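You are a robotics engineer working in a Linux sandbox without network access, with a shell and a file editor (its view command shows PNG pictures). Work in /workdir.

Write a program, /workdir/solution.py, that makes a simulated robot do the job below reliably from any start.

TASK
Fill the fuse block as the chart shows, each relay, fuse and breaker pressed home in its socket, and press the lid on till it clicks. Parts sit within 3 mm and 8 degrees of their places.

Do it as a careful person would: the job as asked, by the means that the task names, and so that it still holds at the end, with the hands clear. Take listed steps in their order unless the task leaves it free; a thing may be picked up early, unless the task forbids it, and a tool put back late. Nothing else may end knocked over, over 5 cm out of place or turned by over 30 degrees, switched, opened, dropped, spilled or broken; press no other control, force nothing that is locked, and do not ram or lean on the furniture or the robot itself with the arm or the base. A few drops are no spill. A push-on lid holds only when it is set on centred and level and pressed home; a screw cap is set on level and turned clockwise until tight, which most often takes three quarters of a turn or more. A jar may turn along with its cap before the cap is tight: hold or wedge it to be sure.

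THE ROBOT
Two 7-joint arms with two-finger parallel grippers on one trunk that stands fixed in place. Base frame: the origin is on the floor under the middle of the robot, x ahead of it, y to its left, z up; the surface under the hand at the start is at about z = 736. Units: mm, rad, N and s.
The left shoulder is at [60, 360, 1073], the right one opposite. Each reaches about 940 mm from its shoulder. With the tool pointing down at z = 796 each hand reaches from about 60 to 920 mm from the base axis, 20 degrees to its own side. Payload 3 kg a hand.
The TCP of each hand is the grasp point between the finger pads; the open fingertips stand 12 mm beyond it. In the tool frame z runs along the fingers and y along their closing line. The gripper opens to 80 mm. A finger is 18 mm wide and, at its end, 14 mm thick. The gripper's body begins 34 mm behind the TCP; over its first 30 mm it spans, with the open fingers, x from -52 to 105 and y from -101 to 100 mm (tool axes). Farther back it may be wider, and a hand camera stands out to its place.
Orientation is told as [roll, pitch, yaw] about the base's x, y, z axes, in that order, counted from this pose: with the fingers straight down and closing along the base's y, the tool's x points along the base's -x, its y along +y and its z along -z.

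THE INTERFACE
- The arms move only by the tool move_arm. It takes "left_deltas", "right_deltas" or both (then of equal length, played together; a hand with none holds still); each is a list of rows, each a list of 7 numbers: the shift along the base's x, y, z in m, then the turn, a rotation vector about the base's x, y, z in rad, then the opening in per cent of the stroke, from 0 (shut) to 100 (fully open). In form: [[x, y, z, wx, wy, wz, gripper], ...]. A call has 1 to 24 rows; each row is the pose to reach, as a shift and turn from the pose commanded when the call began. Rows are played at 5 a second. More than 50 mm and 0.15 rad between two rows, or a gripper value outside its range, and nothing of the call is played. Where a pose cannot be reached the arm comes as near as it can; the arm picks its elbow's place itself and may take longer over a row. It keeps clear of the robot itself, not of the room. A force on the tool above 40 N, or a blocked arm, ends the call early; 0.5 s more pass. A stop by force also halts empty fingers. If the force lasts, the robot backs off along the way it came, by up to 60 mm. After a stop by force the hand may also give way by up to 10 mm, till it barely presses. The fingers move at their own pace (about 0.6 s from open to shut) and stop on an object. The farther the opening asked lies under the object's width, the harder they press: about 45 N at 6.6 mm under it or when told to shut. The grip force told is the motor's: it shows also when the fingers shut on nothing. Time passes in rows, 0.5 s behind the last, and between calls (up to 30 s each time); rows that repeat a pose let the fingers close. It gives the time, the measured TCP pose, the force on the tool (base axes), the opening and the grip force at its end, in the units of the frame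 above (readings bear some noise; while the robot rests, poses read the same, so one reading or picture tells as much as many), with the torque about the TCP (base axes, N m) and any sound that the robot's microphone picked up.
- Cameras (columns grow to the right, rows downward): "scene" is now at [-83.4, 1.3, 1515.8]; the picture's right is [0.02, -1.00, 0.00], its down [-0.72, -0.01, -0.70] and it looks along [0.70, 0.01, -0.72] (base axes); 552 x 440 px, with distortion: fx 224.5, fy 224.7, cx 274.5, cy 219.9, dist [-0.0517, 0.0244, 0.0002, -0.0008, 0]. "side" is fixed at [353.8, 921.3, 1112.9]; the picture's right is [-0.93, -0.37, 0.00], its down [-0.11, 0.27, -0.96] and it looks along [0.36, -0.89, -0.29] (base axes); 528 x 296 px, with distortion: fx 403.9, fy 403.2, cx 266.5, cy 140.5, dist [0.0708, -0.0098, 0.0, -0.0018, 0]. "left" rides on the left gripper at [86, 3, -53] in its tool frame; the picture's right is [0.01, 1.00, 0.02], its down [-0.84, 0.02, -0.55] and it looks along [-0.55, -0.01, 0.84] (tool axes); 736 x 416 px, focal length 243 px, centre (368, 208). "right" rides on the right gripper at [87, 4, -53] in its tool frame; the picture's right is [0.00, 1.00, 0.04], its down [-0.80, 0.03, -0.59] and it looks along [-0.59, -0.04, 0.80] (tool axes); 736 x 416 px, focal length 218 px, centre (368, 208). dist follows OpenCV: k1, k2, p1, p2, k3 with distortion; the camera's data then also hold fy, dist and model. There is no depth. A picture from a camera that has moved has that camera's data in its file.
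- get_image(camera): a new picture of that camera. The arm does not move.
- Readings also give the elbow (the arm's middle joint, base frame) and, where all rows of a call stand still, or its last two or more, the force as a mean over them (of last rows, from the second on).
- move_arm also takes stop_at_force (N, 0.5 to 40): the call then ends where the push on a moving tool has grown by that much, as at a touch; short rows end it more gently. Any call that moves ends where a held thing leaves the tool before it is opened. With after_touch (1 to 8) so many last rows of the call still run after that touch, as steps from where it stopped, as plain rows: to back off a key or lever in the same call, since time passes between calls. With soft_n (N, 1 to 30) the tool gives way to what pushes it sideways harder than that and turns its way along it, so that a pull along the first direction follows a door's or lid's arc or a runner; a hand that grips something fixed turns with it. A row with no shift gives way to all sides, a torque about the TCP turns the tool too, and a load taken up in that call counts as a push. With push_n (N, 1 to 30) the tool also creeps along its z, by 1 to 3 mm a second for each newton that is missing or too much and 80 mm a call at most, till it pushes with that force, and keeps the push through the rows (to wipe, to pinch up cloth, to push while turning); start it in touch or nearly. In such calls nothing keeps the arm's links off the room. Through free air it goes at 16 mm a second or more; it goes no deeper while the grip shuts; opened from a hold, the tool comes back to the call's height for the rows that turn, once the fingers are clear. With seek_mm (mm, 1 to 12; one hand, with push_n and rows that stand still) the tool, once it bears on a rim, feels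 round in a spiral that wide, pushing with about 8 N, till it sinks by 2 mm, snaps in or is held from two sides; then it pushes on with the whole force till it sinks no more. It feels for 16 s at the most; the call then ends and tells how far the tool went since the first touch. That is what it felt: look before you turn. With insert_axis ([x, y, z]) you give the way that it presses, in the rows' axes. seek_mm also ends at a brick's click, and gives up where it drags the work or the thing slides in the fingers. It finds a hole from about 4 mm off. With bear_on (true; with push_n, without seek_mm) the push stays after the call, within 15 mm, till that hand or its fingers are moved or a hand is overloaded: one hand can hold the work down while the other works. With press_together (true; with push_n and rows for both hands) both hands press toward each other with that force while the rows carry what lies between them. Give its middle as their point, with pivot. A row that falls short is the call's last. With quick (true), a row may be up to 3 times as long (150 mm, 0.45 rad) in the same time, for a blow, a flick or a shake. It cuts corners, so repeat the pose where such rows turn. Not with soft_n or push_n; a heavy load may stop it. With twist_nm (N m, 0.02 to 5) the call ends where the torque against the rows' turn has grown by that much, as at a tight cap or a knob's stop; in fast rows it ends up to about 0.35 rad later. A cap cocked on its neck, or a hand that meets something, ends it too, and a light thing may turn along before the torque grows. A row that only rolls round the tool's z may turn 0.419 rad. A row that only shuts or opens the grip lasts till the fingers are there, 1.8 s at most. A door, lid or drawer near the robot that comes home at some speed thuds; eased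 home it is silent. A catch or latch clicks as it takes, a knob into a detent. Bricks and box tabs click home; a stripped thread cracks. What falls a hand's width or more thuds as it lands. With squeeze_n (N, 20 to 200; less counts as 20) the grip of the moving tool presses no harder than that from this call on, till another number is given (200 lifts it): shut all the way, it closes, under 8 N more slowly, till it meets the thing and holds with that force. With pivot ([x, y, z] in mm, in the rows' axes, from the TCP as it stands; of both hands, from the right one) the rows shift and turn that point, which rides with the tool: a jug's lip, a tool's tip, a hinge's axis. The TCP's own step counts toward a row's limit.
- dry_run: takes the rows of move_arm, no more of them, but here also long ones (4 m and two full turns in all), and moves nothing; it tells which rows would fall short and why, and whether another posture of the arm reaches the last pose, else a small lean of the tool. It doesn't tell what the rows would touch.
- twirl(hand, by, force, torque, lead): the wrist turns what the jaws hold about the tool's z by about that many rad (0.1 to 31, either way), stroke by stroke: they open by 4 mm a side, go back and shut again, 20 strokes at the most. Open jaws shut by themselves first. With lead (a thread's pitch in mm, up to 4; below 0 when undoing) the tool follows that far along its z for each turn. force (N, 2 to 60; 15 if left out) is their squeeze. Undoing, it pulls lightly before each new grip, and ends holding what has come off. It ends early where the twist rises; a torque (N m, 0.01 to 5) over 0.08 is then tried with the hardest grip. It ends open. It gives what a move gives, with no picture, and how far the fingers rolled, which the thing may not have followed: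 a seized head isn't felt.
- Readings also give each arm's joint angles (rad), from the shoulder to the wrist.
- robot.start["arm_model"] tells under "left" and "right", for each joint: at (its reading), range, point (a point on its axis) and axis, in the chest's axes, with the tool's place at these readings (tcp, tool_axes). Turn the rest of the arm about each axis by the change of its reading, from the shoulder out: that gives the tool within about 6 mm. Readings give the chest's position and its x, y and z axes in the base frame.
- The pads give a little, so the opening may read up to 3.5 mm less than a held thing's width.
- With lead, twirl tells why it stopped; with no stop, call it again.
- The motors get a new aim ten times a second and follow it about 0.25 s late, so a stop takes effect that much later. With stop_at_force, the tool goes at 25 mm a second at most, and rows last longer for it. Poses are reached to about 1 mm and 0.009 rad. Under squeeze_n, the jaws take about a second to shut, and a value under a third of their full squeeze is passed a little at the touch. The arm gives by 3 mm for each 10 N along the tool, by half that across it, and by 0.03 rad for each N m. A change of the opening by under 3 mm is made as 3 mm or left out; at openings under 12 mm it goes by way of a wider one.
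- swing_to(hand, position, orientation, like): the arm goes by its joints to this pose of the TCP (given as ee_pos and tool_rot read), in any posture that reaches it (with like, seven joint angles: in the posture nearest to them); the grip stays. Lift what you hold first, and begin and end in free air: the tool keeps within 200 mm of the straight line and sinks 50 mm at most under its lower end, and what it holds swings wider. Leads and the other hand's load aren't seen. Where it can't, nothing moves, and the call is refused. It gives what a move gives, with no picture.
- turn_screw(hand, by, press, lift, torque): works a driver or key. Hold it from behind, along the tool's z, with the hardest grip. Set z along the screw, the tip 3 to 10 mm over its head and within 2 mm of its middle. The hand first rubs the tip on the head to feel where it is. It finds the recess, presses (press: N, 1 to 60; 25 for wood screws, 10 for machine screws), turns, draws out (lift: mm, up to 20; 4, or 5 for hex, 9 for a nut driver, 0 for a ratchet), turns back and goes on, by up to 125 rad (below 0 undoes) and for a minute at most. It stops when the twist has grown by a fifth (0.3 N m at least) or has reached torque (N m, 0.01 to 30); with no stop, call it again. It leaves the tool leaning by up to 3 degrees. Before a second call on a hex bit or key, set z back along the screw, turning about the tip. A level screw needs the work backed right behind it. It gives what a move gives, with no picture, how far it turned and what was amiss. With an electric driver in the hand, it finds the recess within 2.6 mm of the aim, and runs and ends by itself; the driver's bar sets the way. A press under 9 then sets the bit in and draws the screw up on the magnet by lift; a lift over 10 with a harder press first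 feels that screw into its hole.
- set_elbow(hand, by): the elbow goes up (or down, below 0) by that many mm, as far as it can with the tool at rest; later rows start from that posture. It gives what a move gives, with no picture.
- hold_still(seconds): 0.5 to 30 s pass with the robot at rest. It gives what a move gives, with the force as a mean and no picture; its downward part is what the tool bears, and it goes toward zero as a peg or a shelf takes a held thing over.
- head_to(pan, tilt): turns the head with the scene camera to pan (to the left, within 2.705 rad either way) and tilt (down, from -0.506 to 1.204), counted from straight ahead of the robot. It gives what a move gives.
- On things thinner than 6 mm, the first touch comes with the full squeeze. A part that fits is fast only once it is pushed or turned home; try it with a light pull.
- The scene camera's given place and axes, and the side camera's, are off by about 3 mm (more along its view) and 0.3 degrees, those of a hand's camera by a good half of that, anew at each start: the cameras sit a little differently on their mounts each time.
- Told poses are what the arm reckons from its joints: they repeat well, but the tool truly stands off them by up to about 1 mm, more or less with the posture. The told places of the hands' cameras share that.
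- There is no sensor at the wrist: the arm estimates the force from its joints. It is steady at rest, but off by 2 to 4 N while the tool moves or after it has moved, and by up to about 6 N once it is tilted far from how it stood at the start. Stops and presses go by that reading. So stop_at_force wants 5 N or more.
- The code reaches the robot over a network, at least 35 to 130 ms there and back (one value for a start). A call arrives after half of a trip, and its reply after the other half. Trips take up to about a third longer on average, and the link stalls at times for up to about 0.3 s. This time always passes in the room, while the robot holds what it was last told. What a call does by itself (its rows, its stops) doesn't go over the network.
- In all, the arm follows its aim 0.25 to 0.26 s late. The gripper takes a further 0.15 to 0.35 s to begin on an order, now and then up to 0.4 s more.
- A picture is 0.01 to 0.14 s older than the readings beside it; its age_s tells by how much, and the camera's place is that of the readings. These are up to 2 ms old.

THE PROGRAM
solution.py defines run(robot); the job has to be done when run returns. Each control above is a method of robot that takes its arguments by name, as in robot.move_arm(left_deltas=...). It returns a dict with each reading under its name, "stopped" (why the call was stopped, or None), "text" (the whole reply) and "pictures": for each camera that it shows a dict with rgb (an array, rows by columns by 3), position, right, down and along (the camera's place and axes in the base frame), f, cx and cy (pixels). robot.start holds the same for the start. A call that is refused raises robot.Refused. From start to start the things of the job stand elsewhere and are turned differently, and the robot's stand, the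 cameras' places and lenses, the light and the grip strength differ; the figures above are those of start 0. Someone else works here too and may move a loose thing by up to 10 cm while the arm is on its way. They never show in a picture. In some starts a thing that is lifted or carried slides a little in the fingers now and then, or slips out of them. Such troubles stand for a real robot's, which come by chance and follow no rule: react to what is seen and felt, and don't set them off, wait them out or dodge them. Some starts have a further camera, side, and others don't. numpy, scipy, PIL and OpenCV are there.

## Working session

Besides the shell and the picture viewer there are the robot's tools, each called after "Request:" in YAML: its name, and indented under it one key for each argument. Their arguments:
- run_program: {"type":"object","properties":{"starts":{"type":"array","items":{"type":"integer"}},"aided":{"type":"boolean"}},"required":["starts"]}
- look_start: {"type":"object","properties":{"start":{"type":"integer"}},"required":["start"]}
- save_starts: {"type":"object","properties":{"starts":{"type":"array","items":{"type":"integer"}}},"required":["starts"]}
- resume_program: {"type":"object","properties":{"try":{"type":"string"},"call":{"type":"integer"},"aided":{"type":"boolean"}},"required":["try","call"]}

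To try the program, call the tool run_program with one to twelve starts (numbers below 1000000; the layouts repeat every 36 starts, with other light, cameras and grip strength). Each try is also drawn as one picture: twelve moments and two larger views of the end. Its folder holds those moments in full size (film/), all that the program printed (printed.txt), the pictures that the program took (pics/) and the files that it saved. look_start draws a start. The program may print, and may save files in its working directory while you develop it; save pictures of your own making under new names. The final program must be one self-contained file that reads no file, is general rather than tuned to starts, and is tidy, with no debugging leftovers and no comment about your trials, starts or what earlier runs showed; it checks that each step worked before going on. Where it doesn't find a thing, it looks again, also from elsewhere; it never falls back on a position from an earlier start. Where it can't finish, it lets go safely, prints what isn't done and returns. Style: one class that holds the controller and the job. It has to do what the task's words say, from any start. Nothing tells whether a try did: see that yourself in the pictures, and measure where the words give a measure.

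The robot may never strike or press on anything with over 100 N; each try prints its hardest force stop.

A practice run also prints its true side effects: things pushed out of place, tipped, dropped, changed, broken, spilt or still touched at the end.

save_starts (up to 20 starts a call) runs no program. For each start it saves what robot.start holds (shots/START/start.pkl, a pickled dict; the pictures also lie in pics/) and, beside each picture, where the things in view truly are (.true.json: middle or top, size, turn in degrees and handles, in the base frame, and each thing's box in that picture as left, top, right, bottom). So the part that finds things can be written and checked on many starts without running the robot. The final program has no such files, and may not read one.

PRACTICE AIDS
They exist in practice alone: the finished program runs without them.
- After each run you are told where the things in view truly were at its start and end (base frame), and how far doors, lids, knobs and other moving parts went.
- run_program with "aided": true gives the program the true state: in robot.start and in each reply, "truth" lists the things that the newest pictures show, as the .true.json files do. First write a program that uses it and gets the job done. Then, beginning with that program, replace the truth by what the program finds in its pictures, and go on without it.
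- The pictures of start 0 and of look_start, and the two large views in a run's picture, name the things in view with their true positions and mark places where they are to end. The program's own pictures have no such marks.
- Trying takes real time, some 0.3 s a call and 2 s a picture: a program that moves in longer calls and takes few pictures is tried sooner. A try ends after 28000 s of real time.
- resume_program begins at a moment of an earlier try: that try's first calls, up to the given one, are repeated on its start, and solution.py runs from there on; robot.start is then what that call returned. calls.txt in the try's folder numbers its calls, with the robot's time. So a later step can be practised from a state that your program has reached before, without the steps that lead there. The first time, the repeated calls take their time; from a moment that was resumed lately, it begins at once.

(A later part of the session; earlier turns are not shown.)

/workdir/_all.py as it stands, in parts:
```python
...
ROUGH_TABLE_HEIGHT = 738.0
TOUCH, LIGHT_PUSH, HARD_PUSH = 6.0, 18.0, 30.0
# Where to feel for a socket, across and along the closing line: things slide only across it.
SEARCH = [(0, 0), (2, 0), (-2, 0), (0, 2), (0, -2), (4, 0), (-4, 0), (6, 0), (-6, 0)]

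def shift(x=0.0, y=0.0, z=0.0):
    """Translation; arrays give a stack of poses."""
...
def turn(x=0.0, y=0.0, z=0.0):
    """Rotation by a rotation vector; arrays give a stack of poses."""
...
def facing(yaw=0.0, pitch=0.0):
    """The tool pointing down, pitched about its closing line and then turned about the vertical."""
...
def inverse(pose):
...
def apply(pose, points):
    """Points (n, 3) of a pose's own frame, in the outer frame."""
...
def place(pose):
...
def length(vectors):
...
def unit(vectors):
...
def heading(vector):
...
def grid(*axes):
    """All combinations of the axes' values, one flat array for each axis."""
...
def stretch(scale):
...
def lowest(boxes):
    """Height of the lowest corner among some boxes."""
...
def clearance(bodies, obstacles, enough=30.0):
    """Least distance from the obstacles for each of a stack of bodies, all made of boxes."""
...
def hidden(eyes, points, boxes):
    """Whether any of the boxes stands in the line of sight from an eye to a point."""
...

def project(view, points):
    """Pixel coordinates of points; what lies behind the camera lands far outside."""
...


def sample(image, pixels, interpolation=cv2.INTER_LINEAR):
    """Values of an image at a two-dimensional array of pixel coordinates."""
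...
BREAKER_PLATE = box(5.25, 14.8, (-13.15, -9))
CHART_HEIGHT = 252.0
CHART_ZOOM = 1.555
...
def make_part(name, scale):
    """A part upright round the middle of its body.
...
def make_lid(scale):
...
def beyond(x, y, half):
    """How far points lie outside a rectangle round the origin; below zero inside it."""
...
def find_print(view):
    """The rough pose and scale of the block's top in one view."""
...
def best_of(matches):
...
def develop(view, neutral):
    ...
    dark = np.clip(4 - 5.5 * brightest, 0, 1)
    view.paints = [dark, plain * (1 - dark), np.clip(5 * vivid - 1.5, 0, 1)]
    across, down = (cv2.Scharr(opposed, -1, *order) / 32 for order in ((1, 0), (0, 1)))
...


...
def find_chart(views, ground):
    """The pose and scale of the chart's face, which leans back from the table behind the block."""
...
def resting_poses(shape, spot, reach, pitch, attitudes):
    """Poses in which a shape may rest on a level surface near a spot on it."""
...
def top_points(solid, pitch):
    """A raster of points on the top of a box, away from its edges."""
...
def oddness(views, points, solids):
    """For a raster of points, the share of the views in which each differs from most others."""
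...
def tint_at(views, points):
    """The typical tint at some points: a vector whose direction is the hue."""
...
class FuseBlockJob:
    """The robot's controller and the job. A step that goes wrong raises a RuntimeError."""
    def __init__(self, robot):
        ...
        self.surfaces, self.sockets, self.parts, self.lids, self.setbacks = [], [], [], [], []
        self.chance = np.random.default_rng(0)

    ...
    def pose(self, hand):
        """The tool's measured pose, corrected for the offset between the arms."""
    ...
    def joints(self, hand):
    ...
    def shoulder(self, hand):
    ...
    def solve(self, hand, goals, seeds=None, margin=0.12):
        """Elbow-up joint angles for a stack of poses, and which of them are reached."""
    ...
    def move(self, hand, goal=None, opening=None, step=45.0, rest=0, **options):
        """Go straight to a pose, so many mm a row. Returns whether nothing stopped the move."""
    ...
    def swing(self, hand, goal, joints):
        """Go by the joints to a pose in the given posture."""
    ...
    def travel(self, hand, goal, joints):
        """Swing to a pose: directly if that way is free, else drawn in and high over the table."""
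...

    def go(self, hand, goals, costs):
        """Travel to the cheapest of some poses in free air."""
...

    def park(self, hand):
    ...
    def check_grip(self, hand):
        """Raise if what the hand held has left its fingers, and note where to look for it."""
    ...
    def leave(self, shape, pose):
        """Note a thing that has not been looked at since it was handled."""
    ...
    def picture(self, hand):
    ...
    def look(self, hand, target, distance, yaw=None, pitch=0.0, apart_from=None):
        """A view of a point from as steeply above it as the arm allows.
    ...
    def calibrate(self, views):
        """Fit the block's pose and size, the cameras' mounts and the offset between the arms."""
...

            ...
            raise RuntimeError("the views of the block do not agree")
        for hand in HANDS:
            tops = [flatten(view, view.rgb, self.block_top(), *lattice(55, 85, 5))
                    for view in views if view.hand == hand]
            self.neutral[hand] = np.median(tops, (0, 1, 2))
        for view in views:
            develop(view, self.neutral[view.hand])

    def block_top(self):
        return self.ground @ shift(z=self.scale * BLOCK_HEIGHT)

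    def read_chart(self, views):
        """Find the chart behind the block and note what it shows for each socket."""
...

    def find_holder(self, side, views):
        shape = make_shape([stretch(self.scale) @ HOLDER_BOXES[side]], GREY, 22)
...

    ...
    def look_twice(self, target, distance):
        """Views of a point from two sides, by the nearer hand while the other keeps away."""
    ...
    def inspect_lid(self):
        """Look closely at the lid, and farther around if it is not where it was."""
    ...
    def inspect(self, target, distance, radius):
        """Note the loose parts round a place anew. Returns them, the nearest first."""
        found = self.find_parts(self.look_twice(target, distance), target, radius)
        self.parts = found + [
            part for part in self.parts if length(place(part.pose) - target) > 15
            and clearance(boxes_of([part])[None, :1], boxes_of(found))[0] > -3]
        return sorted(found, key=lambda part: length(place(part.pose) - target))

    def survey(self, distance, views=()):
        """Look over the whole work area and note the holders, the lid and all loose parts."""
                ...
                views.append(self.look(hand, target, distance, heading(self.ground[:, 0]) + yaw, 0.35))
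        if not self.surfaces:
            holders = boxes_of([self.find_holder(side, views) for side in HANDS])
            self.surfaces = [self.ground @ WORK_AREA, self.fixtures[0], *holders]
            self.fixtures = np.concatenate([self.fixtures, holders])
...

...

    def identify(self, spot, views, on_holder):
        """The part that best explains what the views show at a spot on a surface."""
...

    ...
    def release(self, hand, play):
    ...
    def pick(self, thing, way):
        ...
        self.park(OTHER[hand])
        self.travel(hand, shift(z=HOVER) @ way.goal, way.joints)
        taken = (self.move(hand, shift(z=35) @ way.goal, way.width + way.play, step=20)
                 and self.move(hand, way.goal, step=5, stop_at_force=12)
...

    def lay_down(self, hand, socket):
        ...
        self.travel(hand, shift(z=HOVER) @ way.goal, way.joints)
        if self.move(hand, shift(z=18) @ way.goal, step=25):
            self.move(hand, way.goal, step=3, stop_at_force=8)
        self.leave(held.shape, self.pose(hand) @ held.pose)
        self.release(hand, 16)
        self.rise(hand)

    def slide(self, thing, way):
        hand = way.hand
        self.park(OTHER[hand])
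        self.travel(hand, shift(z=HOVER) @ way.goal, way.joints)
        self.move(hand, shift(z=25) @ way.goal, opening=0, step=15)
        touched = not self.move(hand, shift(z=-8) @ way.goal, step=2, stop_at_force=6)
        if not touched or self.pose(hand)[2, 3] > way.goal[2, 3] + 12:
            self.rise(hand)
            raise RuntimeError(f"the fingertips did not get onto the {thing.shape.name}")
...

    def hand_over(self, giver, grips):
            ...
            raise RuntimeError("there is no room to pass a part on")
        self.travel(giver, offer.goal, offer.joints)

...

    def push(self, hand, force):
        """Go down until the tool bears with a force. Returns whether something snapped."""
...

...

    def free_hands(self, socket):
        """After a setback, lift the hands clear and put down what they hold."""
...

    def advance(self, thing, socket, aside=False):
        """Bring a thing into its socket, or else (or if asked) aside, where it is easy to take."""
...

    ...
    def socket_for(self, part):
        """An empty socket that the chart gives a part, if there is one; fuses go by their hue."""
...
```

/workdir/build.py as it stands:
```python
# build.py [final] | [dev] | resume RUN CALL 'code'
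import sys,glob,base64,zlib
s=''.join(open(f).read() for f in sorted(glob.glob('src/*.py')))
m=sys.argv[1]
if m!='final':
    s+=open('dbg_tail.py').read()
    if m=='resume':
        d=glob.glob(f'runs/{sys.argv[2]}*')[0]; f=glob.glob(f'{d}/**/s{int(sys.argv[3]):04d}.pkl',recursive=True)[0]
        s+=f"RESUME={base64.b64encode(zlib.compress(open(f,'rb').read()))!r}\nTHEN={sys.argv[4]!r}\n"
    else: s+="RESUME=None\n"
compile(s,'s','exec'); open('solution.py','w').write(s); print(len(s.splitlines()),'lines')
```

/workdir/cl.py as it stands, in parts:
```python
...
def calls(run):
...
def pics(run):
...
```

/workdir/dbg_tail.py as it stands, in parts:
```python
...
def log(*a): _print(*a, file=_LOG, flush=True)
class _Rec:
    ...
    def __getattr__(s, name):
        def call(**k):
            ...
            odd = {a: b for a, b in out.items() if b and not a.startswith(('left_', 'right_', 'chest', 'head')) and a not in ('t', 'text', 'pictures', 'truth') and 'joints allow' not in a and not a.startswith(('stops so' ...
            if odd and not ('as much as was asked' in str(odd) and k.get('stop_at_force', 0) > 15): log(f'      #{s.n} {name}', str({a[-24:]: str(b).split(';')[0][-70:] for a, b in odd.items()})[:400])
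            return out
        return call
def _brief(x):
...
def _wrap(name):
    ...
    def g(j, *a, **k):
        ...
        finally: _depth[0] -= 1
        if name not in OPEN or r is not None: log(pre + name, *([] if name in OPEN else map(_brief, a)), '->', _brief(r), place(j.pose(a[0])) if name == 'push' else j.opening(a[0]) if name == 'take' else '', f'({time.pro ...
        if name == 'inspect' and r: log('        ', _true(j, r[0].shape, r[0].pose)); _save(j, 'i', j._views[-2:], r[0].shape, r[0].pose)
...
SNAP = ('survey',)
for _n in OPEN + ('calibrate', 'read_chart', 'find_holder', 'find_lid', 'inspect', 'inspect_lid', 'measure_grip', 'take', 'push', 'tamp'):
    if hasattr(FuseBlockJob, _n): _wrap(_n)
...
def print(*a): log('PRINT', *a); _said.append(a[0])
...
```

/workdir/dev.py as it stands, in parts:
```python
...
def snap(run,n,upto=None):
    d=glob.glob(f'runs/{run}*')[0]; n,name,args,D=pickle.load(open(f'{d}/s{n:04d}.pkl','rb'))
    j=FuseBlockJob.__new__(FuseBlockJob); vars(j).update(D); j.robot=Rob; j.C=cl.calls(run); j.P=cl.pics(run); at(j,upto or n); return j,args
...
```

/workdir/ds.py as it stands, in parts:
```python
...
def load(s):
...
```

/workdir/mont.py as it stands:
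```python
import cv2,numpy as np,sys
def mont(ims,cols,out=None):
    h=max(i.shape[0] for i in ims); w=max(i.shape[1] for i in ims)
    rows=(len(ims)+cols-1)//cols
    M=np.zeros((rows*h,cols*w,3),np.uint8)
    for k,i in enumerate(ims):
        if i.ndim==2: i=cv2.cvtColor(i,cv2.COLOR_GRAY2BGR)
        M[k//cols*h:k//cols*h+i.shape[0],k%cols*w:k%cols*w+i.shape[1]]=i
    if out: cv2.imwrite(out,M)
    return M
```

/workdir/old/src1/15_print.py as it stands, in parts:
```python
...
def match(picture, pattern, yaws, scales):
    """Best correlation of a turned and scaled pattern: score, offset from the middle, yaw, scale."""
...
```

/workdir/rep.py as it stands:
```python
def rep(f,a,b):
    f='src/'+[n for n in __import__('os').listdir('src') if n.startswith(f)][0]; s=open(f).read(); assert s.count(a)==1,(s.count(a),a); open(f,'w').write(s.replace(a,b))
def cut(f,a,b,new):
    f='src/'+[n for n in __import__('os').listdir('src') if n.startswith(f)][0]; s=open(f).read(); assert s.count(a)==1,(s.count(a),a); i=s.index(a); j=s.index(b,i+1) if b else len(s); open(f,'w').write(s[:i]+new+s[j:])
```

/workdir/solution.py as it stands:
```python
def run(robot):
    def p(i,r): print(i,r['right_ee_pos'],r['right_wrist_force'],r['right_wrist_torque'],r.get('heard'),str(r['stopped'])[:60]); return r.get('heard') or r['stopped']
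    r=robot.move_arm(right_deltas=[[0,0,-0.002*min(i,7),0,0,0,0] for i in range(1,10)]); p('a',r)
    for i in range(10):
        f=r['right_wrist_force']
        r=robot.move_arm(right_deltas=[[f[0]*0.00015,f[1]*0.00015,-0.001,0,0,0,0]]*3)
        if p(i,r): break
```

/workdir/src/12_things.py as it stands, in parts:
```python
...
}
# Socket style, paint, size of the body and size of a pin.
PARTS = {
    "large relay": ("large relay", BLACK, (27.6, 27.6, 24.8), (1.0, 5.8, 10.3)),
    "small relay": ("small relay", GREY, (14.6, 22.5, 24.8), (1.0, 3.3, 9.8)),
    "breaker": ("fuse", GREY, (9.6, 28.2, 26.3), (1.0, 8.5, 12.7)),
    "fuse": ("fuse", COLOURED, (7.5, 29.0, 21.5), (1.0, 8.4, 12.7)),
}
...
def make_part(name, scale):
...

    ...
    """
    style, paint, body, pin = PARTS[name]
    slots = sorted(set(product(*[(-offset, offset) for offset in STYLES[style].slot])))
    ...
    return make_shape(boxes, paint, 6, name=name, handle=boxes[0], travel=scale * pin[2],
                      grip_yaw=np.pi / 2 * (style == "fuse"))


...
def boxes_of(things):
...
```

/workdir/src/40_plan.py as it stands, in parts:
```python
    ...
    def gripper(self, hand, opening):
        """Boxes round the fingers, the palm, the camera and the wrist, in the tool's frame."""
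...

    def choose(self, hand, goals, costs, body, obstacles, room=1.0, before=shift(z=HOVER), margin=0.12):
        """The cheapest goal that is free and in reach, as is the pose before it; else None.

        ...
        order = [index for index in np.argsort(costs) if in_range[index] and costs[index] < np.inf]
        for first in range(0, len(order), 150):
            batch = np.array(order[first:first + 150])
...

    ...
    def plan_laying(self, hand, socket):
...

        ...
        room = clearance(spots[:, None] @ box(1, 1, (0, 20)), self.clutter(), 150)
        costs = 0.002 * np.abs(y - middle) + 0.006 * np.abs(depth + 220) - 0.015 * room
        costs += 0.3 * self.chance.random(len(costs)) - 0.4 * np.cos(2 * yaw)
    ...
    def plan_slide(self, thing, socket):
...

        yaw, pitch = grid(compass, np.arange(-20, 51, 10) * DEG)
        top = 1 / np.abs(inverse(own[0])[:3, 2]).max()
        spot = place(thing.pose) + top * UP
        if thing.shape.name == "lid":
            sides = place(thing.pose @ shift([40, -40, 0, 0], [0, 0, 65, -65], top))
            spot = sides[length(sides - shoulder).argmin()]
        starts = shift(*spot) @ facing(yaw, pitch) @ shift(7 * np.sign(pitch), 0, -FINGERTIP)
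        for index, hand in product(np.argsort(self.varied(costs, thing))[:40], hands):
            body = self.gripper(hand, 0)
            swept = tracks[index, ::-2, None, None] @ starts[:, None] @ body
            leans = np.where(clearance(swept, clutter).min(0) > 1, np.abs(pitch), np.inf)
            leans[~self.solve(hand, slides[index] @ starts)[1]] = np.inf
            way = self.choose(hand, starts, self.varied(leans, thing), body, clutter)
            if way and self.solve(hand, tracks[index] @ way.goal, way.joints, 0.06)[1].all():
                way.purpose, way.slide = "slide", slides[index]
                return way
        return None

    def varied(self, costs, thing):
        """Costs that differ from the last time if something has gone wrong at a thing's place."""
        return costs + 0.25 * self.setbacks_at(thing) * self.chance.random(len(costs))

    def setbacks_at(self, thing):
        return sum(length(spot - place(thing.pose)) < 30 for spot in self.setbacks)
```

```bash
cd /workdir && cat > sl.py <<'E'
import cl,sys,glob,numpy as np,re
for run in sys.argv[1:]:
  for d in sorted(glob.glob(f'runs/{run}*')):
    try: C=cl.calls(d[5:]+'/../'+d[5:]) if 0 else cl.calls(d[5:])
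    except Exception as e: continue
    L=open(d+'/log.txt').read().splitlines()
    for i,l in enumerate(L):
        if 'left the tool' in l:
            n=int(re.search(r'#(\d+)',l)[1]); _,name,k,r=C[n]; h=k.get('hand') or ('left' if 'left_deltas' in k else 'right')
            ph=[x for x in L[:i] if re.search(r' (pick|hand_over|press_home|lay_down|take) ',x)][-2:]
            tk=[x for x in L[:i] if ' take ' in x][-1]
            nx=[x for x in L[i:] if 'inspect ' in x and '-> [<' in x][:1]
            print(d[5:],n,name,h,np.round(r[h+'_ee_pos']),[x.split()[2] for x in ph],'dt',round(r['t']-float(tk.split()[0])),r.get('heard'),nx and re.sub(r' ax\[.*?\]','',nx[0].split('->')[1])[:70])
E
sed -i "s#glob.glob(f'runs/{run}\*')\[0\]#sorted(glob.glob(f'runs/{run}*'))[0]#" cl.py dev.py; python sl.py 01 020
```

```text
017_start5 178 move_arm left [472. -25. 781.] ['press_home', 'lay_down'] dt 19 None  [<small relay [475.1 -31.  742.1] hue 62/0.01 score=0.70>] (0.7s)
017_start5 552 move_arm left [ 383. -251.  819.] ['pick', 'take'] dt 2 None  [<fuse [ 552.7 -197.   735. ] hue 24/0.72 score=0.86>] (0.4s)
019_start33 405 move_arm left [574. 125. 785.] ['hand_over', 'lay_down'] dt 6 None  [<small relay [570.3 106.2 757.1] hue 50/0.01 score=0.77>]  (0.7s)
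019_start5 291 swing_to right [516. 101. 846.] ['hand_over', 'lay_down'] dt 7 None  [<large relay [808.6 215.1 744.8] hue 16/0.06 score=0.71>]  (0.6s)
019_start5 301 move_arm left [809. 215. 836.] ['pick', 'take'] dt 2 None  [<large relay [629.6 272.5 744.8] hue 8/0.04 score=0.73>]  (0.8s)
019_start5 312 swing_to left [611. 190. 838.] ['take', 'lay_down'] dt 4 thud  [<small relay [536.8 226.  738.7] hue 32/0.01 score=0.59>, <small rel
019_start5 624 move_arm right [ 476. -251.  846.] ['pick', 'take'] dt 3 None  [<large relay [ 459.  -174.9  744.8] hue 23/0.06 score=0.70>]  (0.6s)
019_start5 650 move_arm left [814. 245. 845.] ['pick', 'take'] dt 3 None  [<breaker [459.4   0.2 736.7] hue 30/0.01 score=0.64>]  (0.7s)
019_start7 571 move_arm right [ 787. -113.  805.] ['pick', 'take'] dt 2 None  [<fuse [485.3 -50.3 740.6] hue 32/0.73 score=0.83>]  (0.5s)
020_start25 201 swing_to right [ 524. -144.  988.] ['take', 'hand_over'] dt 10 thud  [<fuse [561.6 -43.1 742.1] hue -138/0.52 score=0.71>, <fuse [ 626.5 -
020_start33 119 swing_to right [ 520. -135.  988.] ['take', 'hand_over'] dt 8 thud  [<breaker [453.8 -93.4 755. ] hue 152/0.00 score=0.54>, <fuse [587.7 
020_start33 361 swing_to left [539.  80. 859.] ['take', 'hand_over'] dt 5 None  [<large relay [614.4  23.6 763.6] hue 6/0.06 score=0.68>]  (2.6s)
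020_start33 431 swing_to left [588. -61. 900.] ['take', 'press_home'] dt 11 thud  [<breaker [612.4 -40.2 755. ] hue -162/0.00 score=0.64>]  (1.4s)
020_start5 182 swing_to left [456.  34. 988.] ['take', 'hand_over'] dt 7 thud, thud, thud  [<small relay [515.7  46.4 738.7] hue 45/0.02 score=0.67>]  (0.7s)
020_start5 661 move_arm right [ 566. -443.  806.] ['pick', 'take'] dt 3 None  [<fuse [ 674.  -484.1  735.4] hue 129/0.59 score=0.85>]  (0.5s)
020_start5 804 swing_to right [ 540. -180.  988.] ['take', 'hand_over'] dt 9 thud  [<fuse [ 559.1 -238.   735.4] hue 129/0.60 score=0.84>]  (0.9s)
020_start5 995 swing_to left [512. 133. 843.] ['take', 'hand_over'] dt 4 thud  [<small relay [484.6 -25.8 738.7] hue 56/0.02 score=0.73>]  (0.8s)
```

```bash
cd /workdir && rm -rf old/src3 && cp -r src old/src3 && cat > e1.py <<'E'
from rep import *
rep('00','''TOUCH, LIGHT_PUSH, HARD_PUSH = 6.0, 18.0, 30.0''','''TOUCH, LIGHT_PUSH, HARD_PUSH = 6.0, 18.0, 37.0''')
rep('00','''(0, -2), (4, 0)''','''(0, -2), (0, 0), (4, 0)''')
rep('12','''# Socket style, paint, size of the body and size of a pin.''','''# Socket style, paint, size of the body, size of a pin and the lean when lying on the broad side.''')
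rep('12','''(1.0, 5.8, 10.3)),''','''(1.0, 5.8, 10.3), 0.0),''')
rep('12','''(1.0, 3.3, 9.8)),''','''(1.0, 3.3, 9.8), 0.0),''')
rep('12','''(1.0, 8.5, 12.7)),''','''(1.0, 8.5, 12.7), 1 * DEG),''')
rep('12','''(1.0, 8.4, 12.7)),''','''(1.0, 8.4, 12.7), -3 * DEG),''')
rep('12','''style, paint, body, pin = PARTS[name]''','''style, paint, body, pin, lean = PARTS[name]''')
rep('12','''grip_yaw=np.pi / 2 * (style == "fuse"))''','''grip_yaw=np.pi / 2 * (style == "fuse"), lean=lean)''')
rep('20','''    view.paints = [dark, plain * (1 - dark), np.clip(5 * vivid - 1.5, 0, 1)]''','''    unlike_wood = np.maximum(-tint[..., 0], 0)
    view.paints = [dark, plain * (1 - dark), np.clip(5 * (vivid + unlike_wood) - 1.5, 0, 1)]''')
cut('50','''    def identify(''',None,'''    def identify(self, spot, views, slotted):
        """The best matches of each kind of part at a spot on a surface, which may have slots."""
        shapes = {socket.shape.name: socket.shape for socket in self.sockets}.values()
        around = place(shift(*spot) @ shift(*grid((-8, 0, 8), (-8, 0, 8), [6])))[None]
        paints = np.mean([[sample(paint, project(view, around)) for paint in view.paints]
                          for view in views], 0).max((1, 2))
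        matches = []
        for shape in [shape for shape in shapes if paints[shape.paint] >= 0.4 * paints.max()]:
            guesses = resting_poses(shape, spot, 12, 4, ATTITUDES)
            guesses[:, 0, 2, 3] -= shape.travel * slotted
            guesses[:, 1] = guesses[:, 1] @ turn(y=shape.lean)
            matches.append(fit(shape, guesses, views, LEVEL))
        best = best_of(matches).score
        if best < 0.55 and len(views) > 1:
            tilts = (-0.35, 0, 0.35)
            roll, pitch, yaw, rise = grid(tilts, tilts, np.arange(4) * np.pi / 2, (2, 6, 10))
            for level in [match for match in matches if match.score > best - 0.15]:
                guesses = turn(roll, pitch) @ turn(z=yaw) @ level.pose
                guesses[:, :3, 3] = place(level.pose) + rise[:, None] * UP
                matches.append(fit(level.shape, guesses, views, FREE))
                matches[-1].score -= 0.1
        for part in matches:
            inside = part.shape.points[len(part.shape.steps):][:8]
            part.tint = tint_at(views, apply(part.pose, inside))
        return matches

    def find_parts(self, views, centre, radius):
        """The loose parts that the views show near a point."""
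        solids = self.solids()
        matches = []
        for index, surface in enumerate(self.surfaces):
            points = top_points(surface, 3) + 3 * UP
            near = length((points - centre)[..., :2]) < radius
            if not near.any():
                continue
            odd = oddness(views, points, solids)
            unexplained = ndimage.gaussian_filter(odd, 1.3) * near
            while unexplained.max() > 0.55:
                oddest = (unexplained + 0.01 * ndimage.uniform_filter(odd, 9)).argmax()
                spot = points.reshape(-1, 3)[oddest]
                unexplained[length(points - spot) < 15] = 0
                clearest = self.clearest(views, spot, 3) or views[:1]
                likely = [part for part in self.identify(spot - 3 * UP, clearest, index > 0)
                          if part.score > 0.3 and body_gap(part, solids) > -7
                          and np.sum(odd[covered(points, boxes_of([part])[:1])] - 0.6) > 0]
                if likely:
                    matches.append(best_of(likely))
                    explained = covered(points, boxes_of(matches[-1:]))
                    unexplained[ndimage.binary_dilation(explained, iterations=3)] = 0
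        parts = []
        for part in sorted(matches, key=lambda match: -match.score):
            if body_gap(part, boxes_of(parts)) > -4:
                parts.append(part)
        return parts
''')
rep('50','''        self.parts = found + [
            part for part in self.parts if length(place(part.pose) - target) > 15
            and clearance(boxes_of([part])[None, :1], boxes_of(found))[0] > -3]''','''        self.parts = found + [part for part in self.parts if length(place(part.pose) - target) > 15
                              and body_gap(part, boxes_of(found)) > -3]''')
open('src/12_things.py','a').write('''

def body_gap(thing, boxes):
    """Distance of a thing's body from some boxes; below zero in overlap."""
    return clearance(boxes_of([thing])[None, :1], boxes, 500)[0]
''')
rep('10','''def project(''','''def covered(points, boxes):
    """Which points lie in or under any of the boxes."""
    return hidden(points + 60 * UP, points - 2 * UP, boxes)


def project(''')
rep('30','''    def go(self''','''    def carry(self, hand, goal, joints):
        """Take a held thing to a pose: low and slowly, by way of the table's front, where it turns."""
        height = max(self.pose(hand)[2, 3], goal[2, 3])
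        posture = self.solve(hand, shift(self.front(), 0, [height]) @ TOOL_DOWN)[0][0]
        for roll in (self.joints(hand)[6], joints[6]):
            posture[6] = roll
            turning = self.forward(hand, posture[None])[0][0]
            if roll != joints[6] or not self.swing(hand, turning, posture):
                self.move(hand, turning, step=30)
            self.check_grip(hand)
        arrived = self.move(hand, goal, step=30)
        self.check_grip(hand)
        if not arrived:
            raise RuntimeError(f"the {hand} hand did not get through")

    def front(self):
        """How far ahead of the robot the middle between the table's edge and the block lies."""
        forward = self.ground[:3, 0]
        return (place(self.ground) @ forward - 180) / forward[0]

    def go(self''')
cut('40','''        yaw, pitch = grid(compass, np.arange(-20''','''    def varied''','''        top = 1 / np.abs(inverse(own[0])[:3, 2]).max()
        spot = place(thing.pose) + top * UP
        if thing.shape.name == "lid":
            sides = place(thing.pose @ shift([40, -40, 0, 0], [0, 0, 65, -65], top))
            spot = sides[length(sides - shoulder).argmin()]
        touches = {hand: self.fingertip_poses(hand, spot) for hand in hands}
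        for index, hand in product(np.argsort(self.varied(costs, thing))[:60], hands):
            starts, body = touches[hand], self.gripper(hand, 0)
            if not len(starts):
                continue
            swept = tracks[index, ::-2, None, None] @ starts[:, None] @ body
            usable = (clearance(swept, clutter).min(0) > 1) & self.solve(hand, slides[index] @ starts)[1]
            leans = np.where(usable, np.arccos(-starts[:, 2, 2]), np.inf)
            way = self.choose(hand, starts, leans, body, clutter)
            if way and self.solve(hand, tracks[index] @ way.goal, way.joints, 0.06)[1].all():
                way.purpose, way.slide = "slide", slides[index]
                return way
        return None

    def fingertip_poses(self, hand, spot):
        """Some free poses in reach, leaning in any way, in which the shut fingers bear on a spot."""
        lean, aside, roll = self.chance.uniform((0.01, -1.2, -np.pi), (0.95, 1.2, np.pi), (3000, 3)).T
        tools = turn(z=heading(spot - self.shoulder(hand)) + aside) @ turn(y=-lean) @ facing(roll)
        low_corner = np.clip(tools[:, 2, :2] / 0.15, -1, 1) * (7, 11)
        tools = shift(*spot) @ tools @ shift(*low_corner.T, -FINGERTIP)
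        tools = tools[self.in_range(hand, tools)]
        room = clearance(tools[:, None] @ self.gripper(hand, 0), self.clutter(), 8)
        costs = np.arccos(-tools[:, 2, 2]) - 0.05 * room + 0.5 * self.chance.random(len(tools))
        return tools[room > 1][np.argsort(costs[room > 1])[:150]]

''')
cut('40','''    def choose(''','''        for first in range''','''    def in_range(self, hand, goals):
        """Which poses keep the wrist within the arm's length and off the other, parked arm."""
        wrists = place(goals @ shift(z=-207))
        apart = (wrists[:, 0] > 590) | (SIDE[hand] * wrists[:, 1] > -200)
        return apart & (length(wrists - self.shoulder(hand)) < 810)

    def choose(self, hand, goals, costs, body, obstacles, room=1.0, before=shift(z=HOVER),
               margin=0.12):
        """The cheapest goal that is free and in reach, as is the pose before it; else None.

        The answer holds the joint angles for the pose before.
        """
        order = np.argsort(costs)
        order = order[(self.in_range(hand, goals) & (costs < np.inf))[order]]
''')
cut('60','''    def push(''','''    def free_hands''','''    def snapped(self):
        return "snap" in str(self.state.get("heard"))

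    def bear_down(self, hand):
        """Press ever harder, yielding to forces from the side. Returns whether something snapped."""
        aim, force, snapped = place(self.pose(hand)), np.zeros(3), False
        for _ in range(20):
            step = 0.15 * force + 0.2 * self.chance.normal(size=3)
            step[2] = -np.clip((HARD_PUSH - force[2]) / 5, 1, 6)
            free = self.move(hand, shift(*step) @ self.pose(hand), step=3, rest=2)
            aim, force, snapped = aim + step, np.array(self.state[hand + "_wrist_force"]), self.snapped()
            if not free:
                return snapped
            if snapped or force[2] > HARD_PUSH:
                break
        self.move(hand, shift(*place(self.pose(hand)) - aim) @ self.pose(hand), step=5)
        return snapped or self.snapped()

    def tamp(self, hand, socket, goal):
        """Let go of a thing that sticks in its socket and press on its top with the shut fingers."""
        top = (socket.pose @ socket.shape.handle)[2, 2:].sum() + socket.shape.travel
        self.release(hand, 6)
        self.move(hand, shift(z=top + FINGERTIP + 6 - goal[2, 3]) @ goal, step=10)
        self.move(hand, opening=0)
        return self.bear_down(hand)

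    def enter(self, hand, socket, goal):
        """Feel for the place where a held thing yields to a light push or sinks below the rim."""
        rim = socket.shape.travel
        for x, y in SEARCH:
            above = shift(*goal[:2, :2] @ (x, y), rim + 6) @ goal
            self.move(hand, shift(z=6) @ above, step=5, stop_at_force=10)
            self.move(hand, above, stop_at_force=10)
            self.check_grip(hand)
            heights = []
            for force in (TOUCH, LIGHT_PUSH):
                self.move(hand, shift(z=-30) @ self.pose(hand), step=2, stop_at_force=force)
                socket.filled = self.snapped()
                if socket.filled:
                    return True
                self.check_grip(hand)
                heights.append(self.pose(hand)[2, 3] - goal[2, 3])
            if heights[1] < max(heights[0] - 2, rim - 3):
                return True
            rim = max(rim, heights[1])
            self.rise(hand, 25)
        return False

    def press_home(self, hand, socket):
        """Set a held thing into its socket and press it until it snaps in."""
        name = socket.shape.name
        way = self.plan_seating(hand, socket, inverse(self.held[hand].pose))
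        if not way:
            raise RuntimeError(f"the {name} sits badly in the {hand} hand")
        self.carry(hand, shift(z=65) @ way.goal, way.joints)
        self.move(hand, shift(z=40) @ way.goal, step=15)
        self.check_grip(hand)
        if not self.enter(hand, socket, way.goal):
            raise RuntimeError(f"the {name} does not go in")
        socket.filled = socket.filled or self.bear_down(hand)
        if socket.filled:
            self.release(hand, 6)
        else:
            socket.filled = self.tamp(hand, socket, way.goal)
        self.rise(hand)
        if not socket.filled:
            self.leave(socket.shape, socket.pose)
            raise RuntimeError(f"the {name} did not snap in")

''')
rep('60','''        self.travel(giver, offer.goal, offer.joints)''','''        self.carry(giver, offer.goal, offer.joints)''')
rep('60','''        self.travel(hand, shift(z=HOVER) @ way.goal, way.joints)
        if self.move(hand, shift(z=18)''','''        self.carry(hand, shift(z=HOVER) @ way.goal, way.joints)
        if self.move(hand, shift(z=18)''')
E
python e1.py; cat > t16.py <<'E'
from top import *
for run,n in (('020_start33',765),('019_start7',439),('019_start8',260),('019_start34',278)):
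  j,_=snap(run,n); A=list(j.parts)
  for t in [p for p in A if min(length((place(p.pose)-j.shoulder(h))[:2]) for h in HANDS)>850]:
    A=j.parts=[p for p in A if p is not t]; s=j.socket_for(t); s.grips=j.seating_grips(s)
    for k in range(4):
        t0=time.time(); w=j.plan_pick(t,s) or j.plan_slide(t,s)
        print(run,t.shape.name,place(t.pose),w and (w.purpose,w.hand,w.goal[:3,2],hasattr(w,'slide') and place(w.slide)),round(time.time()-t0,1))
        if w and w.purpose!='slide': break
        j.setbacks.append(place(t.pose))
        if w: t=Record(**{**vars(t),'pose':w.slide@t.pose})
E
python t16.py
```

```text
020_start33 large relay [842.47  -4.26 763.65] ('slide', 'right', array([ 0.26,  0.33, -0.91]), array([   0.22, -150.  ,    0.  ])) 2.3
020_start33 large relay [ 842.68 -154.26  763.65] ('move', 'right', array([ 0.17, -0.05, -0.98]), False) 0.0
019_start7 fuse [868.63  19.92 740.59] ('slide', 'left', array([ 0.52, -0.3 , -0.8 ]), array([-14.04, -20.68,   0.  ])) 3.5
019_start7 fuse [854.58  -0.76 740.59] ('move', 'right', array([ 0.5 ,  0.01, -0.87]), False) 0.0
019_start8 large relay [883.93 149.42 748.11] ('slide', 'left', array([ 0.32, -0.15, -0.94]), array([-35.96,  34.74,   0.  ])) 1.1
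019_start8 large relay [847.97 184.16 748.11] ('move', 'left', array([ 0.04, -0.17, -0.98]), False) 0.0
019_start8 breaker [890.42  89.93 739.88] ('slide', 'left', array([ 0.39, -0.43, -0.81]), array([-56.63,  94.3 ,   0.  ])) 0.5
019_start8 breaker [833.79 184.23 739.88] ('move', 'left', array([ 0.,  0., -1.]), False) 0.0
019_start34 breaker [892.14 -62.16 754.91] ('slide', 'right', array([ 0.62,  0.13, -0.77]), array([ -38.8 , -102.93,    0.  ])) 1.5
019_start34 breaker [ 853.34 -165.09  754.91] ('move', 'right', array([ 0.17, -0.01, -0.98]), False) 0.0
```

```bash
cd /workdir && cat > t17.py <<'E'
from dev import *
S=[]
for f in sorted(glob.glob('shots/*/start.pkl')):
    class R: start=pickle.load(open(f,'rb'))
    j=FuseBlockJob(R); g=[find_print(v) for v in j.first_views]
    S.append((round(float(max(x.score for x in g)),2),round(float(min(x.score for x in g)),2),round(length(place(g[0].pose)-place(g[1].pose)))))
print(sorted(S))
E
python t17.py; grep -h "inspect .*-> \[<fuse" runs/0{17,19,20}*/log.txt | sed 's/.*-> \[<fuse[^h]*hue \([-0-9]*\)\/.*/\1/' | sort -n | uniq -c | tr -s ' \n' ' '; grep -h "^ *\[('f'" runs/0{17,19,20}*/log.txt | sed "s/('[fb]', //g" | sort -u | cut -c10-120
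```

```text
[(0.45, 0.44, 9), (0.5, 0.49, 3), (0.51, 0.48, 3), (0.51, 0.5, 12), (0.52, 0.5, 0), (0.54, 0.49, 19), (0.54, 0.52, 8), (0.55, 0.52, 17), (0.55, 0.55, 6), (0.56, 0.5, 16), (0.57, 0.51, 6), (0.57, 0.56, 9), (0.58, 0.52, 18), (0.58, 0.56, 4), (0.59, 0.51, 3), (0.59, 0.53, 2), (0.59, 0.54, 4), (0.59, 0.58, 6), (0.6, 0.59, 5), (0.6, 0.6, 5), (0.6, 0.6, 9), (0.61, 0.5, 9), (0.61, 0.51, 3), (0.61, 0.59, 5), (0.62, 0.51, 2), (0.62, 0.56, 3), (0.62, 0.59, 6), (0.63, 0.61, 9), (0.64, 0.63, 11), (0.65, 0.62, 6), (0.65, 0.63, 10), (0.65, 0.63, 12), (0.66, 0.56, 9), (0.66, 0.63, 14), (0.67, 0.63, 3), (0.67, 0.66, 10), (0.68, 0.61, 11), (0.68, 0.65, 8), (0.69, 0.57, 11), (0.71, 0.64, 6)]
 1 -144 2 -143 8 -141 5 -140 8 -139 5 -138 5 -137 3 -136 5 -135 1 -134 1 -4 1 -3 2 -2 3 -1 2 -0 2 0 7 2 10 3 1 4 1 5 2 6 1 7 3 19 1 20 3 22 5 23 3 24 4 25 4 27 1 28 2 29 1 31 2 32 1 33 1 47 3 48 6 49 9 50 6 51 4 52 1 53 4 55 2 112 4 113 4 114 3 115 1 116 1 117 2 121 5 122 5 123 7 124 5 125 9 126 5 127 7 128 15 129 6 130 5 131 3 133 3 134 2 135  [-1, 0.76), 127, 0.62), -142, 0.64), 34, 0.06), 51, 0.8), 26, 0.73), 127, 0.64), 37, 0.05)]
 [0, 0.64), 124, 0.5), -139, 0.55), 48, 0.02), 51, 0.65), 23, 0.61), 124, 0.53), 50, 0.02)]
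 [0, 0.75), 127, 0.6), -141, 0.63), 47, 0.03), 52, 0.79), 26, 0.72), 128, 0.62), 49, 0.02)]
 [0, 0.76), 128, 0.6), -140, 0.64), 39, 0.0), 53, 0.8), 27, 0.73), 128, 0.61), 52, 0.01)]
 [0, 0.76), 128, 0.6), -140, 0.64), 58, 0.01), 53, 0.8), 28, 0.73), 127, 0.61), 39, 0.01)]
 [0, 0.77), 128, 0.61), -140, 0.64), 52, 0.01), 52, 0.79), 26, 0.73), 127, 0.61), 35, 0.02)]
 [1, 0.63), 129, 0.49), -143, 0.52), 45, 0.06), 53, 0.65), 31, 0.61), 129, 0.5), 47, 0.06)]
 [1, 0.79), 130, 0.65), -140, 0.66), 37, 0.04), 51, 0.82), 27, 0.78), 129, 0.65), 36, 0.04)]
 [2, 0.74), 129, 0.59), -138, 0.63), 64, 0.02), 54, 0.78), 28, 0.73), 130, 0.6), 72, 0.02)]
 [2, 0.75), 127, 0.57), -138, 0.6), 90, 0.02), 53, 0.77), 28, 0.71), 128, 0.59), 98, 0.02)]
 [4, 0.82), 133, 0.64), -138, 0.67), 43, 0.01), 54, 0.83), 29, 0.78), 134, 0.65), 27, 0.02)]
 [5, 0.77), 134, 0.58), -137, 0.63), 33, 0.03), 54, 0.8), 31, 0.76), 134, 0.6), 32, 0.03)]
 [5, 0.83), 133, 0.64), -138, 0.66), 60, 0.02), 55, 0.84), 30, 0.79), 133, 0.66), 64, 0.02)]
```

```bash
cd /workdir && cat > src/70_job.py <<'E'
    # ------------------------------------------------------------------ the job

    def find_block(self, trial):
        """Locate the block and calibrate both hands' cameras on it."""
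        views = self.first_views
        if trial:
            self.fixtures = shift(z=ROUGH_TABLE_HEIGHT) @ [box((0, 1300), 900, (0, 280))]
            views = self.look_twice(np.array([600, 150 * (trial - 2), ROUGH_TABLE_HEIGHT]), 400)
        rough = best_of([find_print(view) for view in views])
        if rough.score < 0.35:
            raise RuntimeError("the block is not in sight")
        self.ground = rough.pose @ shift(z=-BLOCK_HEIGHT)
        self.fixtures = self.ground @ UNEXPLORED
        for hand in sorted(HANDS, key=lambda hand: -SIDE[hand] * self.pose(hand)[1, 3]):
            self.park(hand)
        views, target = [], place(rough.pose) + 30 * UP
        for hand in HANDS:
            self.park(OTHER[hand])
            bearing = heading(target - self.shoulder(hand))
            for yaw, pitch in ((-170, 0.35), (-90, 0), (70, 0), (0, 0.35), (0, -0.35)):
                self.look(hand, target, 160 + 10 * trial, bearing + SIDE[hand] * yaw * DEG, pitch)
                self.state = self.robot.hold_still(seconds=0.5)
                views.append(self.picture(hand))
        self.calibrate(views)
        self.spare_views = views
        lid = make_lid(self.scale)
        self.rim = Record(shape=lid, pose=self.block_top() @ shift(z=lid.half[2] - lid.travel),
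                          filled=False)

    def read_chart(self, trial):
        """Find the chart behind the block and note what it shows for each socket."""
        x, y, z = grid(np.arange(-60, -300, -30), (100, 0, -100), (220, 170))
        costs = np.abs(x + 60 + 30 * trial) + np.abs(y - 100 + 60 * trial) - z
        views = []
        for hand in reversed(HANDS):
            self.park(OTHER[hand])
            poses = self.block_top() @ shift(x, SIDE[hand] * y, z) @ facing(0, -50 * DEG)
            self.go(hand, poses, costs)
            views.append(self.picture(hand))
        chart = find_chart(views, self.ground)
        if chart.score < 0.42:
            raise RuntimeError("the chart is not in sight")
        face = chart.pose @ stretch(chart.shape.scale)
        self.fixtures = np.concatenate([self.ground @ stretch(self.scale) @ BLOCK_BOXES,
                                        [face @ CHART_BOX]])
        shapes = {name: make_part(name, self.scale) for name in PARTS}
        beside_text = np.array(list(product((-5, 0, 5), (-25, 25), [0])))
        for style, x, y in SOCKETS:
            tint = tint_at(views, apply(face @ shift(CHART_ZOOM * x, CHART_ZOOM * y), beside_text))
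            shape = shapes["breaker" if style == "fuse" and length(tint) < 0.25 else style]
            seat = self.block_top() @ shift(self.scale * x, self.scale * y, shape.half[2])
            self.sockets.append(Record(shape=shape, pose=seat, tint=tint, filled=False))

    def socket_for(self, part):
        """An empty socket that the chart gives a part, if there is one; fuses go by their hue."""
        sockets = [socket for socket in self.sockets if socket.shape is part.shape]
        if part.shape.name == "fuse":
            nearest = max(sockets, key=lambda socket: unit(socket.tint) @ part.tint)
            sockets = [socket for socket in sockets
                       if unit(socket.tint) @ unit(nearest.tint) > np.cos(10 * DEG)]
        return next((socket for socket in sockets if not socket.filled), None)

    def urgency(self, part):
        """Untroubled parts come first: the one last handled, then clear ones near the block."""
        doubt = 0 if part.score is None else 1 if part.score > 0.4 else 2
        return self.setbacks_at(part), doubt, body_gap(part, self.fixtures[:1])

    def fit_part(self):
        """Take the most urgent part a step farther, or look around for it."""
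        expected = min(self.parts, key=self.urgency)
        spot, troubles = place(expected.pose), self.setbacks_at(expected)
        to_lid = body_gap(expected, boxes_of(self.lids))
        if troubles and to_lid < 200 and self.inspect_lid() and troubles % 2 == 0 and to_lid < 110:
            self.advance(self.lids[0], self.rim, aside=True)
        found = self.inspect(spot, 155 + 15 * (troubles % 3), 50)
        if not any(part.shape is expected.shape for part in found):
            self.inspect(spot, 260, 170)
            self.setbacks.append(spot)
        elif self.socket_for(found[0]):
            self.advance(found[0], self.socket_for(found[0]))
        else:
            self.parts = [part for part in self.parts if part is not found[0]]

    def fill_sockets(self):
        """Fit part after part; look everything over again when only troublesome ones are left."""
        surveys = 0
        for _ in range(MOST_STEPS):
            if all(socket.filled for socket in self.sockets):
                return
            if any(self.setbacks_at(part) < 3 * surveys for part in self.parts):
                self.attempt(self.fit_part)
            elif surveys < len(SURVEYS):
                self.attempt(self.survey, *SURVEYS[surveys])
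                surveys += 1
        raise RuntimeError("not every part could be found and fitted")

    def fit_lid(self, trial):
        if self.lids and self.inspect_lid():
            self.advance(self.lids[0], self.rim)
        else:
            self.survey(*SURVEYS[trial % len(SURVEYS)])

    def close_lid(self):
        for trial in range(12):
            self.attempt(self.fit_lid, trial)
            if self.rim.filled:
                return
        raise RuntimeError("the lid could not be put on")

    def attempt(self, step, *arguments):
        """Carry out a step. Returns whether it went well."""
        try:
            step(*arguments)
        except RuntimeError as setback:
            print(f"Setback: {setback}.")
            return False
        return True

    def run(self):
        try:
            for step in (self.find_block, self.read_chart):
                if not any(self.attempt(step, trial) for trial in range(4)):
                    raise RuntimeError("the block and its chart could not be made out")
            self.fill_sockets()
            self.close_lid()
        except (RuntimeError, self.robot.Refused) as trouble:
            print(f"Giving up: {trouble}.")
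        for hand in HANDS:
            if self.held[hand]:
                self.set_down(hand)
            self.attempt(self.park, hand)
        if self.rim and self.rim.filled:
            print("The block is filled and its lid is on.")
        else:
            missing = [socket.shape.name for socket in self.sockets if not socket.filled]
            print("Not in place:", ", ".join((missing if self.sockets else ["all parts"]) + ["lid"]))


def run(robot):
    FuseBlockJob(robot).run()
E
cat > e2.py <<'E'
from rep import *
cut('50','    def read_chart','    def find_holder','')
rep('12','''CHART_HEIGHT = 252.0''','''UNEXPLORED = np.array([  # the room that things may take up, until they have been seen
    box(450, 650, (0, 70)), box((200, 600), 450, (0, 140)), box((260, 600), 450, (140, 340))])
CHART_BOX = box(144, 199, (-120, 2))
CHART_HEIGHT = 252.0''')
rep('00','''# Where to feel''','''MOST_STEPS = 120
# The viewing distance of each look over the table, and how far it aims beside the usual places.
SURVEYS = [(250, 0), (300, 0), (200, 40), (220, -50), (280, 70), (180, -20)]
# Where to feel''')
cut('50','    def survey','        if not self.surfaces','''    def survey(self, distance, offset):
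        """Look over the whole work area and note the holders, the lid and all loose parts."""
        views, self.spare_views = self.spare_views, []
        ahead = heading(self.ground[:, 0])
        for hand in HANDS:
            self.park(OTHER[hand])
            for x, y, yaw in ((-210, 130, 0), (-160, 400, 0), (120, 400, 0), (-30, 135, 0),
                              (140, 130, np.pi)):
                target = place(self.ground @ shift(x, SIDE[hand] * (y + offset), 8))
                views.append(self.look(hand, target, distance, ahead + yaw, 0.35))
''')
rep('50','''            holders = boxes_of([self.find_holder(side, views) for side in HANDS])
''','''            matches = [self.find_holder(side, views) for side in HANDS]
            holders = boxes_of([match for match in matches if match.score > 0.2])
''')
rep('25','''        self.chance =''','''        self.spare_views, self.rim = [], None
        self.chance =''')
cut('60','        if self.move(hand, shift(z=18)','    def slide','''        self.move(hand, shift(z=18) @ way.goal, step=25)
        self.check_grip(hand)
        self.set_down(hand)

    def set_down(self, hand):
        """Lower a held thing until it touches, and let go of it."""
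        held = self.held[hand]
        height = lowest(self.pose(hand) @ self.body(hand)) - self.ground[2, 3]
        self.move(hand, shift(z=1 - height) @ self.pose(hand), step=3, stop_at_force=8)
        self.leave(held.shape, self.pose(hand) @ held.pose)
        self.release(hand, 16)
        self.rise(hand)

''')
cut('60','''        for hand in HANDS:
            self.check_grip(hand)
            if self.held''','    def advance','''        for hand in HANDS:
            self.attempt(self.check_grip, hand)
            for _ in range(3):
                if self.held[hand]:
                    self.attempt(self.lay_down, hand, socket)
            if self.held[hand]:
                self.set_down(hand)

''')
rep('40','''        costs = 0.002 * np.abs(y - middle) + 0.006''','''        room = np.minimum(room, -beyond(depth, side, (375, 600)))
        costs = 0.002 * np.abs(y - middle) + 0.006''')
rep('40','''np.abs(depth + 220)''','''np.abs(depth + 200)''')
E
python e2.py; sed -i "s/, 'measure_grip', 'take', 'push', 'tamp')/, 'take', 'bear_down', 'tamp')/; s/if name == 'push'/if name == 'bear_down'/" dbg_tail.py
python - <<'E'
s=open('dbg_tail.py').read()
s=s.replace("""            if odd and not ('as much as was asked' in str(odd) and k.get('stop_at_force', 0) > 15): log(""","""            h = 'left' if 'left_deltas' in k else 'right'
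            if k.get('stop_at_force') in (TOUCH, LIGHT_PUSH): log(f'      #{s.n} push {h} {k["stop_at_force"]} -> {"snap" in str(out.get("heard"))}', np.array(out[h + '_ee_pos']))
            elif 'snap' in str(out.get('heard')): log(f'      #{s.n} snap at', s.force)
            elif odd: log(""")
s=s.replace("""            return out
        return call""","""            s.force = out.get(h + '_wrist_force')
            return out
        return call""")
open('dbg_tail.py','w').write(s)
s=open('pu.py').read()
s=s.replace("    print()\n","""        m=re.search(r'snap at \\[(.*)\\]',l)
        if m: print(' F',m[1].replace(' ',''),end='')
        m=re.search(r'bear_down \\w+ -> (\\w+) \\[(.*)\\]',l)
        if m: print(f' B:{float(m[2].split()[2])-g[2]:.1f}'+('*' if m[1]=='True' else ''),end='')
    print()
""")
open('pu.py','w').write(s)
E
cat smoke.py; python build.py dev && python smoke.py 020_start6 2>&1 | tail -5; python -m pyflakes solution.py 2>&1 | head
```

```text
# replays a recorded run against solution.py until the calls differ in kind
import os; os.environ['OMP_NUM_THREADS']=os.environ['OPENBLAS_NUM_THREADS']='1'
import cl,pickle,cv2,runpy,sys
run=sys.argv[1] if len(sys.argv)>1 else '017_start0'; lim=int(sys.argv[2]) if len(sys.argv)>2 else 130
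C=cl.calls(run); P={n:os.path.abspath(f) for n,f in cl.pics(run).items()}
class R:
    class Refused(Exception): pass
    start=pickle.load(open(f'shots/{run.split("start")[1]}/start.pkl','rb')); n=0
    def __getattr__(s,name):
        def f(**k):
            s.n+=1
            if s.n not in C and s.n<max(C): raise R.Refused('x')
            if s.n>lim or s.n>max(C) or C[s.n][1]!=name: print('smoke ended at',s.n,name); sys.exit()
            r=C[s.n][3]
            for p in r['pictures'].values(): p['rgb']=cv2.imread(P[s.n])[:,:,::-1].copy()
            return r
        return f
os.makedirs('/tmp/smoke',exist_ok=True); os.chdir('/tmp/smoke'); runpy.run_path('/workdir/solution.py')['run'](R())
1565 lines
smoke ended at 24 swing_to
python3.13: No module named pyflakes
```

```bash
cd /workdir && cat > smoke.py <<'E'
# kinematic fake robot with recorded pictures: only catches Python errors
import os; os.environ['OMP_NUM_THREADS']=os.environ['OPENBLAS_NUM_THREADS']='1'
import cl,pickle,cv2,sys,inspect,numpy as np
from scipy.spatial.transform import Rotation as Ro
run=sys.argv[1] if len(sys.argv)>1 else '020_start6'; lim=int(sys.argv[2]) if len(sys.argv)>2 else 220
C=cl.calls(run); P={n:os.path.abspath(f) for n,f in cl.pics(run).items()}; rng=np.random.default_rng(1)
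class R:
    class Refused(Exception): pass
    start=pickle.load(open(f'shots/{run.split("start")[1]}/start.pkl','rb')); n=0; st=dict(start)
    def __getattr__(s,name):
        def f(**k):
            s.n+=1
            if s.n>lim+20: print('smoke ended'); sys.exit()
            if s.n>=lim and name=='get_image': raise R.Refused('limit')
            r=s.st={**s.st,'stopped':None,'heard':None,'pictures':{}}; fr={x.function:x.frame for x in inspect.stack(0)}
            if name=='swing_to': h=k['hand']; r[h+'_ee_pos'],r[h+'_tool_rot'],r[h+'_joint angles']=k['position'],k['orientation'],k['like']
            if name=='move_arm':
                h='left' if 'left_deltas' in k else 'right'; d=np.array(k[h+'_deltas'][-1])
                if k.get('stop_at_force') in(6,18): d[:3]*=.2 if 'enter' in fr else .8; r['stopped']='force'
                r[h+'_ee_pos']=(r[h+'_ee_pos']+1000*d[:3]).tolist(); r[h+'_tool_rot']=(Ro.from_rotvec(d[3:6])*Ro.from_euler('xyz',r[h+'_tool_rot'])).as_euler('xyz').tolist()
                if 'take' in fr: r[h+'_opening']=fr['take'].f_locals['width']
                elif d[6] or 'carry' in fr and rng.random()<.05: r[h+'_opening']=d[6]*.8
                if 'bear_down' in fr and rng.random()<.04: r['heard']='snap'
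            if name=='get_image':
                h=k['camera']; n=min([n for n in P if C[n][2]['camera']==h],key=lambda n:np.linalg.norm(np.subtract(C[n-1][3][h+'_ee_pos'],r[h+'_ee_pos']))+.02*abs(n-s.n))
                r={'pictures':{h:{**C[n][3]['pictures'][h],'rgb':cv2.imread(P[n])[:,:,::-1].copy()}}}
            return r
        return f
sys.path.insert(0,'/workdir'); os.makedirs('/tmp/smoke',exist_ok=True); os.chdir('/tmp/smoke'); import solution; solution.run(R())
E
time python smoke.py 2>&1 | tail; grep PRINT /tmp/smoke/log.txt; tail -3 /tmp/smoke/log.txt | cut -c1-200
```

```text
5 setbacks; Not in place:
PRINT Setback: the chart is not in sight.
PRINT Setback: the chart is not in sight.
PRINT Setback: the chart is not in sight.
PRINT Setback: the chart is not in sight.
PRINT Giving up: the block and its chart could not be made out.
PRINT Not in place: all parts, lid
     0 #67 attempt -> True  (0.0s)
PRINT Not in place: all parts, lid
END 0.0
real	0m34.623s
user	0m33.195s
sys	0m1.400s
```

```bash
cd /workdir && sed -i "s/+.02\*abs(n-s.n))/+.02*abs(n-s.n)+80*(Ro.from_euler('xyz',C[n-1][3][h+'_tool_rot']).inv()*Ro.from_euler('xyz',r[h+'_tool_rot'])).magnitude())/" smoke.py; time python smoke.py 020_start6 300 2>&1 | tail; grep PRINT /tmp/smoke/log.txt; tail -3 /tmp/smoke/log.txt | cut -c1-200; grep -c "bear_down\|tamp" /tmp/smoke/log.txt
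```

```text
2 setbacks; Not in place:
PRINT Setback: the chart is not in sight.
PRINT Giving up: limit.
PRINT Not in place: large relay, large relay, large relay, small relay, small relay, small relay, small relay, fuse, fuse, fuse, fuse, breaker, lid
     0 #301 attempt -> True  (0.0s)
PRINT Not in place: large relay, large relay, large relay, small relay, small relay, small relay, small relay, fuse, fuse, fuse, fuse, breaker, lid
END 0.0
3
real	2m10.579s
user	2m8.919s
sys	0m1.303s
```

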